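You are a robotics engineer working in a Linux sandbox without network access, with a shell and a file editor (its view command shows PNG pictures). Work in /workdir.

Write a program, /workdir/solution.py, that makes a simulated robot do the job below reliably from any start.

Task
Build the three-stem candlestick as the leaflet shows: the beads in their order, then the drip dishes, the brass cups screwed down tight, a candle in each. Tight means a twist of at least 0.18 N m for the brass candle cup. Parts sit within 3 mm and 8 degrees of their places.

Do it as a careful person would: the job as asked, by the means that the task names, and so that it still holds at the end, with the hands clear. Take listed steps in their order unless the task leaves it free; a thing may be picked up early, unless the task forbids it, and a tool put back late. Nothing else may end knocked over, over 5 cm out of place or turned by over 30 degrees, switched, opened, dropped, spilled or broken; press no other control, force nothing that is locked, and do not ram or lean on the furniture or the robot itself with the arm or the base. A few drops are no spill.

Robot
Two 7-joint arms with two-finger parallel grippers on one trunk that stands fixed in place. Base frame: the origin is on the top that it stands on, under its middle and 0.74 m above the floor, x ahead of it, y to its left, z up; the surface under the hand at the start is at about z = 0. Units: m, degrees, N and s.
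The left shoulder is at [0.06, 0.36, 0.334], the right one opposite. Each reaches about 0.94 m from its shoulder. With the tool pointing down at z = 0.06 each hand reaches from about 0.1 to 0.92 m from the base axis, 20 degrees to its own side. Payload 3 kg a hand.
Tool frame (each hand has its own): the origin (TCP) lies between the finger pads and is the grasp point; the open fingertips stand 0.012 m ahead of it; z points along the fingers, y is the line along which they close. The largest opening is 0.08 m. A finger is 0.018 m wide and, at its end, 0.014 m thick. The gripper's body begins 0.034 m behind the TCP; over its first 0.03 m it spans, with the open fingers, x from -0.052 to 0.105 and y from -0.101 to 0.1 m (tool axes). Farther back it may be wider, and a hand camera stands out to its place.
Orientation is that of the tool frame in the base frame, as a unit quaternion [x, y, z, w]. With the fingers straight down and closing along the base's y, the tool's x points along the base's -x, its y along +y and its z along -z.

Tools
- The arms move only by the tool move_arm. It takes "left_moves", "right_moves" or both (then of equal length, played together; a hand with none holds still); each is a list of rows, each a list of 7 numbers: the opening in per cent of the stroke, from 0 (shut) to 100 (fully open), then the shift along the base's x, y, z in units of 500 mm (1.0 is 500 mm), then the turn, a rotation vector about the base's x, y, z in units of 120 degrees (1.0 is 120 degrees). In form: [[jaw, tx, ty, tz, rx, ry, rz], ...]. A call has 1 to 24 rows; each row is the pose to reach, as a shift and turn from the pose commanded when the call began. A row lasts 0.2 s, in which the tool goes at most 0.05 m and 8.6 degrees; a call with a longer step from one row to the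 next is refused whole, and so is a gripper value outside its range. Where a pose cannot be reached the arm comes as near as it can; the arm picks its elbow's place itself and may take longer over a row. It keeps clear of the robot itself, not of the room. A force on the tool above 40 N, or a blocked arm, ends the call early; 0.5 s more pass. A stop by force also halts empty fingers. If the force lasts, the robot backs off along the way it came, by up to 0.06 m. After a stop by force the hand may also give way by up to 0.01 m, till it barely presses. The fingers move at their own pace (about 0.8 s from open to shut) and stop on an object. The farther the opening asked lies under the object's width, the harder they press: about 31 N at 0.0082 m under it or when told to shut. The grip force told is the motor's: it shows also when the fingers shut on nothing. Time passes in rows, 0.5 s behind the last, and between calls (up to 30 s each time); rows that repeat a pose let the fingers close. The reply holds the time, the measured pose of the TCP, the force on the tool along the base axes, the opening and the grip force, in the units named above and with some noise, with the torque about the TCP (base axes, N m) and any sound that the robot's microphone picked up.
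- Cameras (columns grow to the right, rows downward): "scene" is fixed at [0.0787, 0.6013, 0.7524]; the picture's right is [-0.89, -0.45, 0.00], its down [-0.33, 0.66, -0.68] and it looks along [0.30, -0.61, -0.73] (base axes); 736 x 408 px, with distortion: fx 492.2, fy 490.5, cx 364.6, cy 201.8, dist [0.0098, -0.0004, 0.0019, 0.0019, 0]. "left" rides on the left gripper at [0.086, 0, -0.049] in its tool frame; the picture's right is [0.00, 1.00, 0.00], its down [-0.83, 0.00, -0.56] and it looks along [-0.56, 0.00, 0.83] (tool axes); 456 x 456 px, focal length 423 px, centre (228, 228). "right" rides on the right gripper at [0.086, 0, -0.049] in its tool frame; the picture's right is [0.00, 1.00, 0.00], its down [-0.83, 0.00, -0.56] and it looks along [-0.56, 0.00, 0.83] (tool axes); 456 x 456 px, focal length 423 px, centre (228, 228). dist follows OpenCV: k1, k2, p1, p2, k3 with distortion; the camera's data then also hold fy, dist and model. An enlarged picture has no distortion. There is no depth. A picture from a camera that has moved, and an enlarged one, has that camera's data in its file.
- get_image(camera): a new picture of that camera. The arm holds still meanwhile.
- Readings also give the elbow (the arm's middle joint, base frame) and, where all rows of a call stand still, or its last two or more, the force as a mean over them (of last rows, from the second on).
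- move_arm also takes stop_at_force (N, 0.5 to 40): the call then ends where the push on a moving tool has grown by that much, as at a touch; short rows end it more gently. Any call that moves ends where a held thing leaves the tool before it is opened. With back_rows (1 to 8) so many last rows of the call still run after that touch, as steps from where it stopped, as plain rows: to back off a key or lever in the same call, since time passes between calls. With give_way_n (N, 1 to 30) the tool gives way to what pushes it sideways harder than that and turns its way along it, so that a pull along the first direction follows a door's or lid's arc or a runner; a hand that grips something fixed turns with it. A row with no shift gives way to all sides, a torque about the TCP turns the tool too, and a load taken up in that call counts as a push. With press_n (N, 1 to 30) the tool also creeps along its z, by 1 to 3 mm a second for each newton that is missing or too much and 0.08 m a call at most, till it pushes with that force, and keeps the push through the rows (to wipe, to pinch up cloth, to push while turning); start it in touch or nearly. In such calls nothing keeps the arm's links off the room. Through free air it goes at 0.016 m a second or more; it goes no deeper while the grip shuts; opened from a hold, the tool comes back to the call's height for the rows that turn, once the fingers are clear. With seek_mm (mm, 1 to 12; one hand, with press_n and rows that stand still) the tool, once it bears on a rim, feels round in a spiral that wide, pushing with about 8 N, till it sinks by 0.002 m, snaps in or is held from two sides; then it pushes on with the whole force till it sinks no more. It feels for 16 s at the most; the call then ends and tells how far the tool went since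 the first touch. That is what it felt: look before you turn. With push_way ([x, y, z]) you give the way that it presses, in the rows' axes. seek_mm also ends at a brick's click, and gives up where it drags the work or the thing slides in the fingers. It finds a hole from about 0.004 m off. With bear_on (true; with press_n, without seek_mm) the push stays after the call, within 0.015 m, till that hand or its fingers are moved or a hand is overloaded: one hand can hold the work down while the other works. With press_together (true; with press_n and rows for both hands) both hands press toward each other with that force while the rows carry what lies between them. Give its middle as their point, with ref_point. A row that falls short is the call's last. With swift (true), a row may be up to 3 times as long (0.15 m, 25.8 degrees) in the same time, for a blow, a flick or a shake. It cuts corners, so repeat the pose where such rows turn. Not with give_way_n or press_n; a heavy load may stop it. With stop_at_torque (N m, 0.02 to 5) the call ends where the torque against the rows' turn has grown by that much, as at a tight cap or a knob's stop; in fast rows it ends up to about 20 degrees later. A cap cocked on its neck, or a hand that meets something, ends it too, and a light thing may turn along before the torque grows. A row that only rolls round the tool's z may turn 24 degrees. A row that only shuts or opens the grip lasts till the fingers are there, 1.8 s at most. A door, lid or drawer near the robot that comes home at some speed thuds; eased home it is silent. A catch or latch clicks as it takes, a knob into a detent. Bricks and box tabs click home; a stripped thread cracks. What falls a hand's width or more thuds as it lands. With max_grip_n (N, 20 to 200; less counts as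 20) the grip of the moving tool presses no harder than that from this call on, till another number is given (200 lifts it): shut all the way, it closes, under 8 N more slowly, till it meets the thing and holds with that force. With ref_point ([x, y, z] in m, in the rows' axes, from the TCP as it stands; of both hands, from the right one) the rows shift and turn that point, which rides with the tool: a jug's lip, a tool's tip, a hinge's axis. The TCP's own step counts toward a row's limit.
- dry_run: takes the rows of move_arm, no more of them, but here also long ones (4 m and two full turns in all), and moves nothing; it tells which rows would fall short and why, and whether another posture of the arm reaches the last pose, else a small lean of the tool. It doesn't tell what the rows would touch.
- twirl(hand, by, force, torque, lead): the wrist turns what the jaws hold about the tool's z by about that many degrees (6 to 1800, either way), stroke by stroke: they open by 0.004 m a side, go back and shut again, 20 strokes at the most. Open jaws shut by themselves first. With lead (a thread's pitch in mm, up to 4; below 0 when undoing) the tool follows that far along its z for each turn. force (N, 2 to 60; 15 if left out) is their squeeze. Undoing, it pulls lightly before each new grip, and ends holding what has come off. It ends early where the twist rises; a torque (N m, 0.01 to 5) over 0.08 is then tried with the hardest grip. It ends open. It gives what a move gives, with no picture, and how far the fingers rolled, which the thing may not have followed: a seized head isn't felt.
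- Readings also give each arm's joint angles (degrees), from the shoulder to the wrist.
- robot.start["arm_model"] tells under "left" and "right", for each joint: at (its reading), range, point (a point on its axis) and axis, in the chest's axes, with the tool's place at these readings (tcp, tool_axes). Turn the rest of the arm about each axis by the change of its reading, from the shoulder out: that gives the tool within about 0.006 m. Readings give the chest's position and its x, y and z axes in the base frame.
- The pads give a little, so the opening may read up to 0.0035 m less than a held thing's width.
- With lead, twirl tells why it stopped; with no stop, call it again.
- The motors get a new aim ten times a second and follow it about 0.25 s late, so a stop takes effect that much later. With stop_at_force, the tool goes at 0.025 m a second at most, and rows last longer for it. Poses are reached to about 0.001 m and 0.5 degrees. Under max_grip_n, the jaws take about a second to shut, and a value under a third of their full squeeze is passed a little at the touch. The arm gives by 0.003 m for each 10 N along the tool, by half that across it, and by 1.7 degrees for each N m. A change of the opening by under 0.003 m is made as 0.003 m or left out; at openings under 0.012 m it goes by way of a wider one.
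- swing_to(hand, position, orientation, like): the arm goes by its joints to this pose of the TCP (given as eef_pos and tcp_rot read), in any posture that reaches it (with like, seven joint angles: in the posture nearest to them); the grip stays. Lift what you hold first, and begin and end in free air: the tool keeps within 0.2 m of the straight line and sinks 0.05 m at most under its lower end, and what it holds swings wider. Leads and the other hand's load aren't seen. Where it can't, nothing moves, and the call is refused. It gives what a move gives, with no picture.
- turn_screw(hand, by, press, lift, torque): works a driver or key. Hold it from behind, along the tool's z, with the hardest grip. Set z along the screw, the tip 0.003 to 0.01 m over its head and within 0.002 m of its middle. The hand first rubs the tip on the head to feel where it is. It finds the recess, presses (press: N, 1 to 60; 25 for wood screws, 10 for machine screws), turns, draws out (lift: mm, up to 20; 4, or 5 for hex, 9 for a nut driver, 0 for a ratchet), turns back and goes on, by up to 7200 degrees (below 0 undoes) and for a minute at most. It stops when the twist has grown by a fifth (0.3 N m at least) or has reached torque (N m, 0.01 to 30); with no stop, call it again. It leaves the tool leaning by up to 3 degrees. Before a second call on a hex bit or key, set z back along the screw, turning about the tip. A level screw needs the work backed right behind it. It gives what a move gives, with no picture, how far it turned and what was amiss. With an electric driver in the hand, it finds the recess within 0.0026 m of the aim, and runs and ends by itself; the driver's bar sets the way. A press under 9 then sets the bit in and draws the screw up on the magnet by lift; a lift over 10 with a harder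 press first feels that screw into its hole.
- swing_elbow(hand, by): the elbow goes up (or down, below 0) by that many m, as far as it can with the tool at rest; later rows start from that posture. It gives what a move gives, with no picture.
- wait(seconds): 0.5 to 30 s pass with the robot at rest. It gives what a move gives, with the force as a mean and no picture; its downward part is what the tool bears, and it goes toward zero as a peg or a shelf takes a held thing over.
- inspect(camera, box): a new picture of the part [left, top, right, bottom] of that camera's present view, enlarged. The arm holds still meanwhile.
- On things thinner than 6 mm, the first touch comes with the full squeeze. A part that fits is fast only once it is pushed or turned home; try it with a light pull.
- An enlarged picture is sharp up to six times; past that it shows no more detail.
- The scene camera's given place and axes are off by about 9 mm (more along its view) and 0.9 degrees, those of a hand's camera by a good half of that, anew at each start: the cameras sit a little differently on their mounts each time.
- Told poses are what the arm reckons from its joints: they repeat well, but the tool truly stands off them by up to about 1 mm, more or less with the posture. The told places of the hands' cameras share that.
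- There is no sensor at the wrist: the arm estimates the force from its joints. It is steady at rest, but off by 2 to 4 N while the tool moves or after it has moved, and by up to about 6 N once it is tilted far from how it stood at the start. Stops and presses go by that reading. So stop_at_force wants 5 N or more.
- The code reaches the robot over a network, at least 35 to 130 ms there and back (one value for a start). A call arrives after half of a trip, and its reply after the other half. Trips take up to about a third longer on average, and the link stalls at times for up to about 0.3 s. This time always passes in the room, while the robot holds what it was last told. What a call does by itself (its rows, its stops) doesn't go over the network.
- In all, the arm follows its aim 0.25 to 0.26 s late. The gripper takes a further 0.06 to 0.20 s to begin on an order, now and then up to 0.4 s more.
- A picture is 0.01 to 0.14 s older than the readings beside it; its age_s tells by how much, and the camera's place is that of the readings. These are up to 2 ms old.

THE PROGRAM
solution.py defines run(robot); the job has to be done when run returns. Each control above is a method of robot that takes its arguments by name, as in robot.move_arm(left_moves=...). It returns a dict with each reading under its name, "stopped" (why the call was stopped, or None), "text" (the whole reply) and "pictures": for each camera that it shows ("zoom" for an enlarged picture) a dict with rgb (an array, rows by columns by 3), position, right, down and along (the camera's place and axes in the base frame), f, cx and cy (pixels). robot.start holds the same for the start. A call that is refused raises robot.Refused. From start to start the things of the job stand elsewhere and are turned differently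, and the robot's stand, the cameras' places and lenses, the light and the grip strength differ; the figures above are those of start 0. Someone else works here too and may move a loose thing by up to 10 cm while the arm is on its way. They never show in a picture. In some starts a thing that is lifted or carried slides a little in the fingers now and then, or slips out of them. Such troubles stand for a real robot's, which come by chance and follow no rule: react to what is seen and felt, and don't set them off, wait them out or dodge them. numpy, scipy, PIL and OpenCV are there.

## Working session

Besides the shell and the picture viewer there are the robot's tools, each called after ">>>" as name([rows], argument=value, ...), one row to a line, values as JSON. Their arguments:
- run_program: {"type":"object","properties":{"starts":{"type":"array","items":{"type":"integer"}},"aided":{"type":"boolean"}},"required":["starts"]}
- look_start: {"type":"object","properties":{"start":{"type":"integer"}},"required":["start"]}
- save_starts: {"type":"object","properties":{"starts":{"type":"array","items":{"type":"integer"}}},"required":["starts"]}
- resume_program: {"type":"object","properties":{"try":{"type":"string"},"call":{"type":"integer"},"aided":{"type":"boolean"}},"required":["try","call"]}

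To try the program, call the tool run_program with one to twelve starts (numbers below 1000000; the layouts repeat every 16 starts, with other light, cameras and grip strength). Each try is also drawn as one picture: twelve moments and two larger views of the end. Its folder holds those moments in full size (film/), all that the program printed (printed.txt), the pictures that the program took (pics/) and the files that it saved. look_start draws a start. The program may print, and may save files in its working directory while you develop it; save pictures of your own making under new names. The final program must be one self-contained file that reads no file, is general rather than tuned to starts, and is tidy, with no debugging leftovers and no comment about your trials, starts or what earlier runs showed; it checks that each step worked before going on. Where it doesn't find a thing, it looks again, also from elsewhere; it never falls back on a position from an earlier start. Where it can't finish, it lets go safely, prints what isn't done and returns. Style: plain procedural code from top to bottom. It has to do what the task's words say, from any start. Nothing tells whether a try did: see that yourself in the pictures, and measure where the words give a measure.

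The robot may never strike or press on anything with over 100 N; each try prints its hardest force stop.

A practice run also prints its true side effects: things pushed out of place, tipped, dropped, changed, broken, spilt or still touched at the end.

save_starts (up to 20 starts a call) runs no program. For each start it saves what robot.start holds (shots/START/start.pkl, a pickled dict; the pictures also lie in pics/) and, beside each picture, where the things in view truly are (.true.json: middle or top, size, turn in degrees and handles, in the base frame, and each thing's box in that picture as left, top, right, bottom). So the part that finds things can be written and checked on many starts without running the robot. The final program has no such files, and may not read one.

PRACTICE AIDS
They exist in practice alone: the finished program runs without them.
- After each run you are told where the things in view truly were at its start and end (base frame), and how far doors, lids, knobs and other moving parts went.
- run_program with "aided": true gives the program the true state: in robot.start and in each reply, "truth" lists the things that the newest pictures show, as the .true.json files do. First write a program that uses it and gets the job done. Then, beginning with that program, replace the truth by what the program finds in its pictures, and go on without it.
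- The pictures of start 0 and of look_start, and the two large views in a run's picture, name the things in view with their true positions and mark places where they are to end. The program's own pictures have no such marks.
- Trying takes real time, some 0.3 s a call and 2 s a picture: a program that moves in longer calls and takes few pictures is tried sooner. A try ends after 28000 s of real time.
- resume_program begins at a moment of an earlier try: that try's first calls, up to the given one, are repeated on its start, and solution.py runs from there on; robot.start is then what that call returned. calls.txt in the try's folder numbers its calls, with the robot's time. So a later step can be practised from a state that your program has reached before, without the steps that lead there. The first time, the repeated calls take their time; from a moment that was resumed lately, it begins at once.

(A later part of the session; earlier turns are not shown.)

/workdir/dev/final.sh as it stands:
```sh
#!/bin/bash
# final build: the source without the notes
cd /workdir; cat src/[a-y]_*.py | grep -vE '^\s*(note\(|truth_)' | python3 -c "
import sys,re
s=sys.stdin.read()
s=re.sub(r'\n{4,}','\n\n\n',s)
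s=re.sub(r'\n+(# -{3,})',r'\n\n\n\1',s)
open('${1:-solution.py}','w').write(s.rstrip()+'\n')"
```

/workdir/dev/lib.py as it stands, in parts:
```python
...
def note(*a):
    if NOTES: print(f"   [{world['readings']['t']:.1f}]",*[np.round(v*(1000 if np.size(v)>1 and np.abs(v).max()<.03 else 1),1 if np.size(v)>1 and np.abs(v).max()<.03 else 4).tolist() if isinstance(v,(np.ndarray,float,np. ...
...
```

```bash
cd /workdir; sed -n 1036,1553p solution.py
```

```text
def floor_at(points):
    """The height of what a part would lie on there: table, board or stand."""
    heights = np.zeros(np.shape(points)[:-1])
    for shape in (world["floors"][1], stand_base()):
        heights[distance_to(shape, points * np.array([1, 1, 0])) < 0] = shape["half"][2]
    return heights


def depth_below(name, axes):
    """How far the part reaches below its middle when its axis points that way."""
    rise = np.asarray(axes)[..., 2:]
    radii, heights = KINDS[name]["outline"].T
    return (np.sqrt(np.clip(1 - rise ** 2, 0, 1)) * radii - rise * heights).max(-1)


def axis_guesses(name):
    """The ways in which such a part can come to rest."""
    level = fan(UP[None], 16)[0]
    tilts = np.radians(RESTING_TILTS.get(name, (25, 50, 70, 90)))
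    ends = [UP, -UP] if name in ("cup", "dish") else [UP]
    return np.vstack(ends + [np.sin(tilt) * level + np.cos(tilt) * UP for tilt in tilts])


def kinds_of(colour):
    return [name for name, shape in KINDS.items() if shape["colour"] == colour and name != "tip"]


def best_fit(colour, views, guess, height_give, reaches):
    """The part of that colour that suits the pictures best; `guess` gives a kind's first centres and axes."""
    parts = []
    for name in kinds_of(colour):
        give = (0.02, 0.02, height_give, 0.2 if name in ("candle", "cup", "yellow") else 1.0)
        centres, axes = guess(name)
        floor = np.min(centres[:, 2] - depth_below(name, axes))
        centre, axis, score = fit(name, views, centres, axes, give, reaches, floor=floor)
        axis = -axis if KINDS[name]["either way"] and axis[2] < 0 else axis
        parts.append({"kind": name, "centre": centre, "axis": axis, "score": score, "sure": False, "tried": []})
    return max(parts, key=lambda part: part["score"])


def along_ray(name, view, pixel):
    """Resting poses of a part that shows at the pixel."""
    axes = axis_guesses(name)
    shifts = np.repeat((-0.03, 0, 0.03) if name == "candle" else 0, len(axes))[:, None]
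    axes = np.resize(axes, (len(shifts), 3))
    heights = floor_at(at_height(view, pixel, 0.04)) + depth_below(name, axes)[:, None] + shifts * axes[:, 2:]
    return at_height(view, pixel, heights) - shifts * axes, axes


def is_hidden(view, point, shapes):
    eye = view["told"][:3, 3]
    sight = point + np.linspace(0, 0.4, 60)[:, None] * unit(eye - point)
    return any(distance_to(shape, sight).min() < 0 for shape in shapes)


def find_parts(views):
    """The loose parts that the pictures show."""
    screens = robot_shapes(views[0]["hand"]) + world["room"] + stand_shapes()
    parts = []
    for colour in ("red", "green", "blue", "purple", "orange", "yellow", "white"):
        tried, reach = [], 0.09 if colour == "red" else 0.05
        for view in views:
            for pixel in patches(view, colour, KINDS[kinds_of(colour)[0]]["radius"]):
                point = at_height(view, pixel, floor_at(at_height(view, pixel, 0.04)) + 0.016)
                known = [part_shape(part) for part in parts if KINDS[part["kind"]]["colour"] == colour]
                if is_hidden(view, point, screens + known) or any(np.linalg.norm(point - p) < 0.008 for p in tried):
                    continue
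                tried.append(point)
                crops = [crop(other, point, reach) for other in views if not is_hidden(other, point, screens)]
                crops = [other for other in crops if other]
                part = best_fit(colour, crops, lambda name: along_ray(name, view, pixel), 0.001, (8, 4, 2))
                if part["score"] > -0.05:
                    parts.append(part)
    parts.sort(key=lambda part: -part["score"])
    return [part for i, part in enumerate(parts)
            if all(distance_to(part_shape(better), part["centre"]) > 0.003 for better in parts[:i])]


def resting_near(name, centre):
    """Resting poses of a part at about that place, on each floor that is close by."""
    axes = axis_guesses(name)
    rack = [RACK_HALF[2] for shape in world["rack"] if distance_to(shape, centre * (1, 1, 0)) < 0.02]
    floors = np.unique([*floor_at(around(centre, 0.02, 0.02)), *rack])
    heights = (floors[:, None] + depth_below(name, axes)).reshape(-1, 1)
    return centre * (1, 1, 0) + heights * UP, np.tile(axes, (len(floors), 1))


def socket_evidence(views, part):
    """Above zero if the pictures show the cup's socket at the head of its axis, below zero if at the foot."""
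    evidence = 0.0
    spokes = fan(part["axis"][None], 24)[0]
    for view in views:
        eye = camera_pose(view)[:3, 3]
        end_on = unit(eye - part["centre"]) @ part["axis"]
        if abs(end_on) > 0.3:
            face = part["centre"] + np.sign(end_on) * part["axis"] * KINDS["cup"]["height"] / 2
            rings = project(view, face + np.arange(3, 12.6, 0.5)[:, None, None] * MM * spokes).astype(np.float32)
            steps = np.abs(np.diff(cv2.remap(tints(view["rgb"], 0.8)[..., 1], rings, None, cv2.INTER_LINEAR), axis=0))
            bore, socket = (np.percentile(steps[ring].max(0), 35) for ring in (slice(0, 6), slice(15, 19)))
            evidence += np.sign(end_on) * np.clip(np.log((socket + 0.01) / (bore + 0.01)), -1.5, 1.5)
    return evidence


def settle(part):
    """Where a part all but stands or lies flat on its floor, take it to do so exactly."""
    axis = part["axis"]
    if abs(axis[2]) > 0.994:
        axis = np.sign(axis[2]) * UP
    elif abs(axis[2]) < 0.04:
        axis = unit(axis * (1, 1, 0))
    height = floor_at(part["centre"]) + depth_below(part["kind"], axis)
    if abs(part["centre"][2] - height) < 0.0025:
        part.update(centre=np.array([*part["centre"][:2], height]), axis=axis)


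def least_score(name):
    """Under this score a fit is taken for a chance likeness; many things look somewhat like a white dish."""
    return 0.25 if name == "dish" else 0.05


def measure(colour, views, centre):
    """The part that these close-ups show; `sure` tells whether its pose is beyond doubt."""
    directions = np.array([unit(centre - view["told"][:3, 3]) for view in views])
    spread = angle_between(directions[:, None], directions).max()
    height_give = 0.012 if spread > 25 else 0.001
    part = best_fit(colour, views, lambda name: resting_near(name, centre), height_give, (8, 4, 2, 1.2, 0.8))
    part["sure"] = spread > 25 and part["score"] > least_score(part["kind"]) + 0.15
    if part["kind"] == "cup":
        evidence = socket_evidence(views, part)
        part["axis"] = part["axis"] * (1 if evidence >= 0 else -1)
        part["sure"] = part["sure"] and abs(evidence) > 0.8
    settle(part)
    return part


def facing(axis):
    """The wish for a view that shows one end of a lying part."""
    return lambda directions: 4 * np.clip(0.65 - np.abs(directions @ axis), 0, None)


def study(hand, part):
    """Measure a part from several sides; tell whether this hand's camera could see its place at all."""
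    colour, views = KINDS[part["kind"]]["colour"], []
    for count in range(4):
        fresh, end_on = unlike(views), facing(part["axis"] * (count > 0 and abs(part["axis"][2]) < 0.6))
        wide = look_at(hand, part["centre"], 0.21, lambda directions: fresh(directions) + end_on(directions))
        view = wide and close_up(wide, part["centre"], 0.06 if colour == "red" else 0.045)
        if not view or any(angle_between(view["told"][:3, 2], old["told"][:3, 2]) < 5 for old in views):
            break
        views.append(view)
        part.update(measure(colour, views, part["centre"]), tried=part["tried"])
        if part["sure"] or (count > 0 and part["score"] < least_score(part["kind"])):
            break
    return bool(views)


def far_hand(point):
    """The hand that reaches a place best: the one from the other side."""
    return "left" if point[1] < 0 else "right"


def survey(hand, farther_places=(), direction=-UP):
    """Pictures of the middle of the table, and of any farther places."""
    places = [(0.38, 0, 0), (0.4, -0.26, 0), (0.15, -0.17, 0), (0.15, 0.17, 0), (0.4, 0.26, 0), *farther_places]
    views = [look_at(hand, np.array(place), 0.53, looking(direction)) for place in places]
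    if not any(views):
        raise Setback(f"the {hand} arm found no place to look from")
    return [view for view in views if view]


def colour_of(part):
    return KINDS[part["kind"]]["colour"]


def doubt(part):
    part.update(sure=False, tried=[])


def forget(part):
    world["parts"] = [other for other in world["parts"] if other is not part]


def namesakes(part, parts, reach):
    """Those of the parts that have this one's colour and lie within reach of it."""
    return [other for other in parts if other is not part and colour_of(other) == colour_of(part)
            and np.linalg.norm((other["centre"] - part["centre"])[:2]) < reach]


def note_parts(views):
    """Bring the list of loose parts up to date; those that have not moved keep what is known of them."""
    known, found = world["parts"], find_parts(views)
    studied = [part for part in known if part["sure"] or part["tried"]]
    missed = [part for part in known if not namesakes(part, found, 0.007)]
    world["parts"] = [next(iter(namesakes(part, studied, 0.007)), part) for part in found]
    world["parts"] += [{**part, "score": 0, "sure": False, "tried": []} for part in missed]


def is_spurious(part):
    """Whether it is another sighting of a known part, or all loose parts of its colour are accounted for."""
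    sure = [other for other in world["parts"] if other["sure"]]
    names = kinds_of(colour_of(part))
    loose = sum(name in names for name, _ in JOB) - sum(name in names for stack in world["stacks"] for name in stack)
    return bool(namesakes(part, sure, 0.012)) or len(namesakes(part, sure, np.inf)) >= loose


def study_new_parts():
    """Study what has only been seen from afar, the plain sightings first, with both hands where doubt remains."""
    for faint_too in (False, True):
        first = world["working hand"]
        for hand, any_side in ((first, False), (OTHER[first], True), (first, True)):
            for part in sorted(world["parts"], key=lambda part: part["centre"][1]):
                plain = part["score"] > least_score(part["kind"])
                due = (faint_too or plain) and (any_side or far_hand(part["centre"]) == hand)
                if not part["sure"] and is_spurious(part):
                    forget(part)
                elif not part["sure"] and due and hand not in part["tried"]:
                    take_turn(hand)
                    part["tried"].append(hand)
                    if study(hand, part) and (part["score"] < least_score(part["kind"]) or is_spurious(part)):
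                        forget(part)


def search(name):
    """If no such part is known, look for one out to the table's edges; after more setbacks, from other sides."""
    persistent = world["setbacks"] > 1
    direction = turn(UP, 100 * world["setbacks"]) @ (0.5 * persistent, 0, -1)
    for hand in (world["working hand"], OTHER[world["working hand"]]):
        if not any(part["kind"] == name and (part["sure"] or not persistent) for part in world["parts"]):
            outskirts = apply(world["floors"][1]["pose"], OUTSKIRTS * (1, 1 if hand == "left" else -1, 1))
            take_turn(hand)
            note_parts(survey(hand, outskirts, direction))
            study_new_parts()


# ------------------------------------------------------------------ planning

EASY = 5            # a plan that costs less than this needs no second thought
APPROACH = 0.04     # the straight stretch before and after a grip
JAW_PLAY = 0.012    # how much wider than a part the fingers open
DEEP_GRIP, SHALLOW_GRIP = 0.0045, 0.008
FIRST_TURN = 160    # degrees that a cup is turned before the fingers first let go of it
OFF_STEM = 0.06     # a lift that takes any held part off its stem
MOST_SLIDE = 0.03   # how far a part may have slid down in the fingers
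LIGHT_PULL = 0.008  # a lift that shows whether a cup has caught its thread
DRAG = 0.06         # how far a dish is drawn out of a corner
HOVER_GAP = 0.04    # between a held part and its stem while both are looked at
NUDGE = 0.0012      # a shift to the side that frees a part which catches on the stem's tip


def grip_depth(name):
    """How far ahead of the TCP a part is held; a thin one farther, or the fingertips would meet what it lies on."""
    return SHALLOW_GRIP if name == "candle" else DEEP_GRIP


def grip_for(name, slant):
    """The part's pose in the tool frame, such that it is upright when the tool leans by `slant`."""
    toward_hand = GRIP_OFF_MIDDLE.get(name, 0) * (1 if abs(slant) <= 90 else -1)
    rotation = tool_rotation(0, -slant)
    return pose(grip_depth(name) * UP - toward_hand * rotation[:, 2], rotation)


def slant_of(grip):
    return np.degrees(np.arctan2(grip[0, 2], -grip[2, 2]))


def lying_lean(grip):
    """The tool's lean at which the held part lies level."""
    return slant_of(grip) - np.copysign(90, slant_of(grip))


def open_width(name, grip):
    return 2 * depth_below(name, np.outer((1, -1), grip[1, 2] * UP)).max() + JAW_PLAY


def spun(centre, axis):
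    """A round part's poses for all its turns about its axis; the first has its y level."""
    return np.array([pose(centre, upright_to(axis) @ turn(UP, bearing(axis) + spin)) for spin in range(0, 360, 10)])


def times_tried(hand, poses):
    """How often the hand has already made for each of the poses, or one much like it, in this step."""
    count = np.zeros(len(poses))
    for T in world["tried"][hand]:
        apart = np.abs(poses - T)
        count += (np.linalg.norm(apart[:, :3, 3], axis=1) < 0.02) & (apart[:, :3, :3].max((1, 2)) < 0.4)
    return count


def clear_of_floors(poses, ball_sets, margin=0.0):
    """Which of the poses the hand can be brought to without meeting the table, or the board widened by the margin."""
    table, board = world["floors"]
    keep = np.arange(len(poses))
    for distance in (0, 0.005, 0.01, 0.016):
        floors = [table] * (distance == 0) + [box(board["pose"], board["half"] + (margin, margin, 0))]
        keep = keep[tool_clearance(backed(poses[keep], distance), ball_sets, floors) > 0]
    return np.isin(np.arange(len(poses)), keep)


def usable(hand, part, opening, poses, extra_cost=0.0, stem=None):
    """Those tool poses that the open hand can go to and leave, as (cost, pose, posture), the best first."""
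    shapes = robot_shapes(hand, other_parked=True) + things(part, stem)
    balls = gripper_balls(opening)
    keep = np.flatnonzero(poses[:, 2, 2] < -0.3)
    keep = keep[clear_of_floors(poses[keep], balls)]
    gaps = np.full(len(keep), FAR_ENOUGH)
    ways = [backed] + [raised] * (part["kind"] == "candle")
    for stage in [poses] + [way(poses, distance) for distance in (APPROACH / 2, APPROACH) for way in ways]:
        gaps = np.minimum(gaps, hand_clearance(stage[keep], balls, shapes))
        keep, gaps = keep[gaps > -0.002], gaps[gaps > -0.002]
    costs = (extra_cost + 4 * times_tried(hand, poses))[keep] + 4 * np.clip(1 - gaps / 0.015, 0, None) ** 2
    costs += 3 * ~clear_of_floors(poses[keep], balls[:1], 0.007)
    keep, costs = keep[np.argsort(costs)[:72]], np.sort(costs)[:72]
    if len(keep) == 0:
        return []
    stages = [way(poses[keep], APPROACH) for way in ways] + [poses[keep]]
    q, strains = postures_for(hand, stages, shapes + world["floors"])
    costs += strains
    return [(costs[i], poses[keep[i]], q[i]) for i in np.argsort(costs) if np.isfinite(costs[i])]


def dearer(options, extra_cost):
    return [(cost + extra_cost, T, q) for cost, T, q in options]


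def picks(hand, part, grip):
    axes = [part["axis"], -part["axis"]] if KINDS[part["kind"]]["either way"] else [part["axis"]]
    poses = np.concatenate([spun(part["centre"], axis) for axis in axes]) @ np.linalg.inv(grip)
    askew = np.abs(poses[:, 2, 1])
    return usable(hand, part, open_width(part["kind"], grip), poses[askew < 0.6], 3 * askew[askew < 0.6])


def release_height(name, stem, grip):
    """How high the part's middle is when it is let go: at its seat, or as low as the stem's tip lets the hand go."""
    return max(seat(name, stem)[2], TIPS[stem, 2] - 0.029 - grip[2, 3])


def roll_room(hand, q):
    """How many degrees the wrist can roll from that posture in the sense that screws a cup on."""
    arm = world["arms"][hand]
    return np.degrees(np.max((arm["range"][6] - q[6]) * np.sign(arm["axis"][6] @ arm["tool"][:3, 2])))


def mountings(hand, part, grip, stem):
    poses = spun(on_stem(stem, release_height(part["kind"], stem, grip)), UP) @ np.linalg.inv(grip)
    options = usable(hand, part, open_width(part["kind"], grip), poses, abs(slant_of(grip)) / 15, stem)
    if part["kind"] == "cup":
        options = [(cost + max(0, FIRST_TURN + 15 - roll_room(hand, q)) / 30, T, q) for cost, T, q in options]
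    return sorted(options, key=lambda option: option[0])


def free_spots(part, hands):
    """Roomy, level places within easy reach of one of these hands, as (place, bearing for the part's axis, cost)."""
    grid = apply(world["floors"][1]["pose"], around(np.zeros(3), BOARD_HALF[1], 0.02))
    grid = grid[(grid[:, 0] > 0.12) & (grid[:, 0] < 0.5)]
    radius = KINDS[part["kind"]]["radius"]
    floors = floor_at(grid[:, None] + (radius + 0.018) * fan(UP[None], 8))
    spans = np.array([np.linalg.norm((grid - world["arms"][hand]["point"][0])[:, :2], axis=1) for hand in hands])
    level = (np.ptp(floors, axis=1) == 0) & (floors[:, 0] < STAND_HALF[2]) & ((spans > 0.33) & (spans < 0.78)).any(0)
    grid = grid[level] + floors[level, :1] * UP
    shapes = robot_shapes(hands[0], other_parked=True) + things(part)
    room = np.min([distance_to(shape, grid + 0.025 * UP) for shape in shapes], 0).clip(max=0.09)
    places = []
    for i in np.argsort(0.02 * np.abs(grid[:, 1]) - room):
        if room[i] > radius + 0.015 and all(np.linalg.norm(grid[i] - p) > 0.055 for p, _ in places):
            places.append((grid[i], 20 * (0.09 - room[i])))
    return [(place, heading, cost) for place, cost in places[:14] for heading in range(0, 360, 20)]


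def set_downs(hand, part, grip, lean, spots):
    """The ways to bring the held part down on one of the spots with the tool at that lean."""
    if not spots:
        return []
    axis = tool_rotation(0, lean) @ grip[:3, 2]
    middle = depth_below(part["kind"], axis) * UP
    poses = [pose(place + middle, tool_rotation(heading - bearing(axis), lean)) for place, heading, _ in spots]
    costs = np.array([cost for _, _, cost in spots])
    return usable(hand, part, open_width(part["kind"], grip), poses @ pose(-grip[:3, 3]), costs)


def stand_ups(hand, part, grip, spots):
    """The ways to set the held part down upright, or so nearly so that it drops flat by itself."""
    slant = slant_of(grip)
    for lean in sorted(range(-40, 65, 5), key=lambda lean: abs(lean - slant)):
        options = abs(lean - slant) < RIGHTS_ITSELF.get(part["kind"], 16) and set_downs(hand, part, grip, lean, spots)
        if options:
            return dearer(options, abs(lean - slant) / 8)
    return []


def handy_lies(part, spots):
    """The spots from which the part, if it lay there, could be stood up, with what that would cost."""
    lies = []
    for hand in HANDS:
        for grip in (grip_for(part["kind"], 60), grip_for(part["kind"], -40)):
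            ends = stand_ups(hand, part, grip, spots)
            for cost, T, _ in ends and set_downs(hand, part, grip, lying_lean(grip), spots)[:40]:
                centre, axis = (T @ grip)[:3, 3], (T @ grip)[:3, 2]
                lies.append((centre - depth_below(part["kind"], axis) * UP, bearing(axis), cost + ends[0][0]))
    return lies


def cheapest(starts, goals):
    """The best plan that begins with one of `starts`, each (hand, grip, picks), and ends at `goals(hand, grip)`."""
    starts = [(hand, grip, dearer(options, 0.7 * (hand != world["working hand"])))
              for hand, grip, options in starts if options]
    best, least_end = None, np.inf
    for hand, grip, options in sorted(starts, key=lambda start: start[2][0][0]):
        ends = (best is None or options[0][0] + 0.3 + least_end / 2 < best["cost"]) and goals(hand, grip)
        if ends and (best is None or options[0][0] + ends[0][0] < best["cost"]):
            best = {"cost": options[0][0] + ends[0][0], "hand": hand, "grip": grip, "picks": options, "goals": ends}
            least_end = ends[0][0]
    return best


def starts_with(part, slants):
    grips = [grip_for(part["kind"], slant) for slant in slants]
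    return [(hand, grip, dearer(picks(hand, part, grip), abs(slant_of(grip)) / 90)) for hand in HANDS for grip in grips]


def plan_mounting(part, stem):
    slants = (0, 20, -20) if part["kind"] == "candle" else (0,)
    plan = cheapest(starts_with(part, slants), lambda hand, grip: mountings(hand, part, grip, stem))
    return plan and {**plan, "stem": stem}


def plan_standing(part, spots):
    slants = (0, 20, -20, 35, -35, -42, -48, 45, 52, 60, 70) + (90, -90) * (part["kind"] == "dish")
    return cheapest(starts_with(part, slants), lambda hand, grip: stand_ups(hand, part, grip, spots))


def plan_laying(part, spots):
    """Lay a part that stands on its head on its side."""
    lies = handy_lies(part, spots)
    starts = starts_with(part, (130, 140, 150, 155, -130, -140, -150))
    return cheapest(starts, lambda hand, grip: set_downs(hand, part, grip, lying_lean(grip), lies))


def plan_shifting(part, spots):
    """Take the part in any way that the hand fits in, and put it down as it lies where it is easier to get at."""
    shape, axis = KINDS[part["kind"]], part["axis"]
    lying = abs(axis[2]) < 0.5
    turns = np.array([tool_rotation(yaw, lean) for yaw in range(0, 360, 4) for lean in range(-36, 53, 4)])
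    lengthwise = np.abs(turns[:, :, 1] @ axis)
    opening = min(open_width(part["kind"], pose(rotation=turn((1, 0, 0), 45 * lying))), FULL_OPENING)
    askew = 5 * lengthwise * np.sqrt(1.04 - lengthwise ** 2) + 50 * (lengthwise * shape["height"] > 0.04)
    poses, costs = [], []
    for along, shallow in ((-1, 0), (-0.5, 0), (0, 0), (0.5, 0), (1, 0), (0, 1)):
        depth = SHALLOW_GRIP if shallow else grip_depth(part["kind"])
        off_middle = along * GRIP_LEEWAY.get(part["kind"], 0.3 * shape["height"]) * (axis @ turns) * (1, 0, 1)
        poses += [pose(part["centre"], R) @ pose(off - depth * UP) for R, off in zip(turns, off_middle)]
        costs += list(along ** 2 + 2 * shallow + askew)
    resting = pose(part["centre"], upright_to(axis))
    starts = [(hand, np.linalg.inv(option[1]) @ resting, [option]) for hand in HANDS
              for option in usable(hand, part, opening, np.array(poses), np.array(costs))[:4]]
    spots = lying and handy_lies(part, spots) or [(place, heading, cost + 6) for place, heading, cost in spots]
    return cheapest(starts,
                    lambda hand, grip: set_downs(hand, part, grip, lean_of(resting @ np.linalg.inv(grip)), spots))


def plan_dragging(part):
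    """Hook one finger into a dish, and draw it out of its corner toward the other finger."""
    hooks = [pose(part["centre"] + 0.002 * UP, tool_rotation(yaw, lean))
             for yaw in range(0, 360, 5) for lean in range(-20, 21, 10)]
    hooks, pulls = np.array(hooks * 2), np.array([side * T[:3, 1] for side in (1, -1) for T in hooks])
    poses = shifted(backed(hooks, 0.012), (FULL_OPENING / 2 + 0.007) * pulls)
    resting = np.tile(pose(part["centre"], upright_to(part["axis"])), (len(poses), 1, 1))
    shapes = robot_shapes("left", other_parked=True) + things(part)
    room = np.min([distance_to(shape, part["centre"] + DRAG * pulls) for shape in shapes], 0).clip(max=0.12)
    costs = 3 + angle_between(hooks[:, :3, 2], -part["axis"]) / 20 + 30 * (0.12 - room)
    free, shapes = np.full(len(poses), True), shapes + world["floors"]
    for way in DRAG * np.linspace(0.3, 1.3, 4)[:, None, None] * pulls:
        free &= hand_clearance(shifted(poses, way), gripper_balls(FULL_OPENING), shapes) > 0
        free &= tool_clearance(shifted(resting, way), [part_balls("dish", np.eye(4))], shapes) > -0.003
    options = {hand: usable(hand, part, FULL_OPENING, poses[free], costs[free]) for hand in HANDS}
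    plans = [{"cost": best[0][0], "hand": hand, "picks": dearer(best, -3)} for hand, best in options.items() if best]
    return min(plans, key=lambda plan: plan["cost"], default=None)


def plan_moving(part, spots):
    """Stand the part up on one of the spots; if that is hard, take it there as it lies, or lay it on its side."""
    standing = (part["sure"] or part["axis"][2] > 0.9) and plan_standing(part, spots)
    if standing and standing["cost"] < EASY:
        return standing
    plans = [standing, plan_shifting(part, spots), part["axis"][2] < -0.5 and plan_laying(part, spots),
             part["kind"] == "dish" and part["axis"][2] > 0.9 and plan_dragging(part)]
    return min(filter(None, plans), key=lambda plan: plan["cost"] + 2 * (plan is not standing), default=None)


def plan_for(part, stem):
    """What to do next with the part: mount it if it can well be taken for that, else move it somewhere better."""
    mounting = part["sure"] and plan_mounting(part, stem)
    if mounting and mounting["picks"][0][0] < EASY:
        return mounting
    hands = [hand for hand in HANDS if mountings(hand, part, grip_for(part["kind"], 0), stem)]
    moving = plan_moving(part, free_spots(part, hands or HANDS))
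    return mounting if mounting and (not moving or mounting["picks"][0][0] < moving["picks"][0][0] + 2) else moving


def plan_clearing(part, stem, cost_as_is):
    """The neighbour that hinders taking the part, and a plan to move it away; None if that would not help."""
    parts, world["parts"] = world["parts"], [part]
    alone = plan_for(part, stem)
    world["parts"] = parts
    if not alone or alone["picks"][0][0] > cost_as_is - 3:
        return None
    balls = gripper_balls(open_width(part["kind"], alone["grip"]) if "grip" in alone else FULL_OPENING)
    way_in = np.array([backed(alone["picks"][0][1], distance) for distance in (0, APPROACH / 2, APPROACH)])
    gaps = [FAR_ENOUGH if other is part else tool_clearance(way_in, balls, [part_shape(other)]).min()
            for other in parts]
    for i in np.argsort(gaps)[:np.sum(np.array(gaps) < 0.012)]:
        spots = [spot for spot in free_spots(parts[i], HANDS) if np.linalg.norm(spot[0] - part["centre"]) > 0.17]
        plan = plan_moving(parts[i], spots)
        if plan and plan["picks"][0][0] < cost_as_is:
            return parts[i], plan
    return None


# ------------------------------------------------------------------ handling
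```

```bash
cd /workdir; dev/final.sh; cp solution.py dev/solution_066.py; grep -c "note(\|truth" solution.py; cat dev/verdict.py
```

```text
0
# per run: setbacks, sounds, largest forces
import sys,re,ast,numpy as np
for r in sys.argv[1:]:
    r=r.split('/')[-1]; N=open(f'/workdir/runs/{r}/notes.txt').read().split('\n')
    print('##',r,'moves',sum('== advance' in l for l in N),'recovers',sum('== recover' in l for l in N),'last',N[-2][:14])
    for l in N:
        if '***' in l or 'SOUND' in l or 'fall short' in l: print('  ',l.strip()[:200])
    for l in open(f'/workdir/runs/{r}/moves.txt'):
        m=re.match(r'(\d+) (\S+) (\S+) (\w+) (\[.*?\]) (\[.*?\]) (\S+) (\[.*?\]) (.*)',l)
        if np.linalg.norm(ast.literal_eval(m.group(8)))>13 or not re.match('None|.*changed by as much|.*torque asked|.*it sank',m.group(9)): print('   F',l[:260].strip())
```

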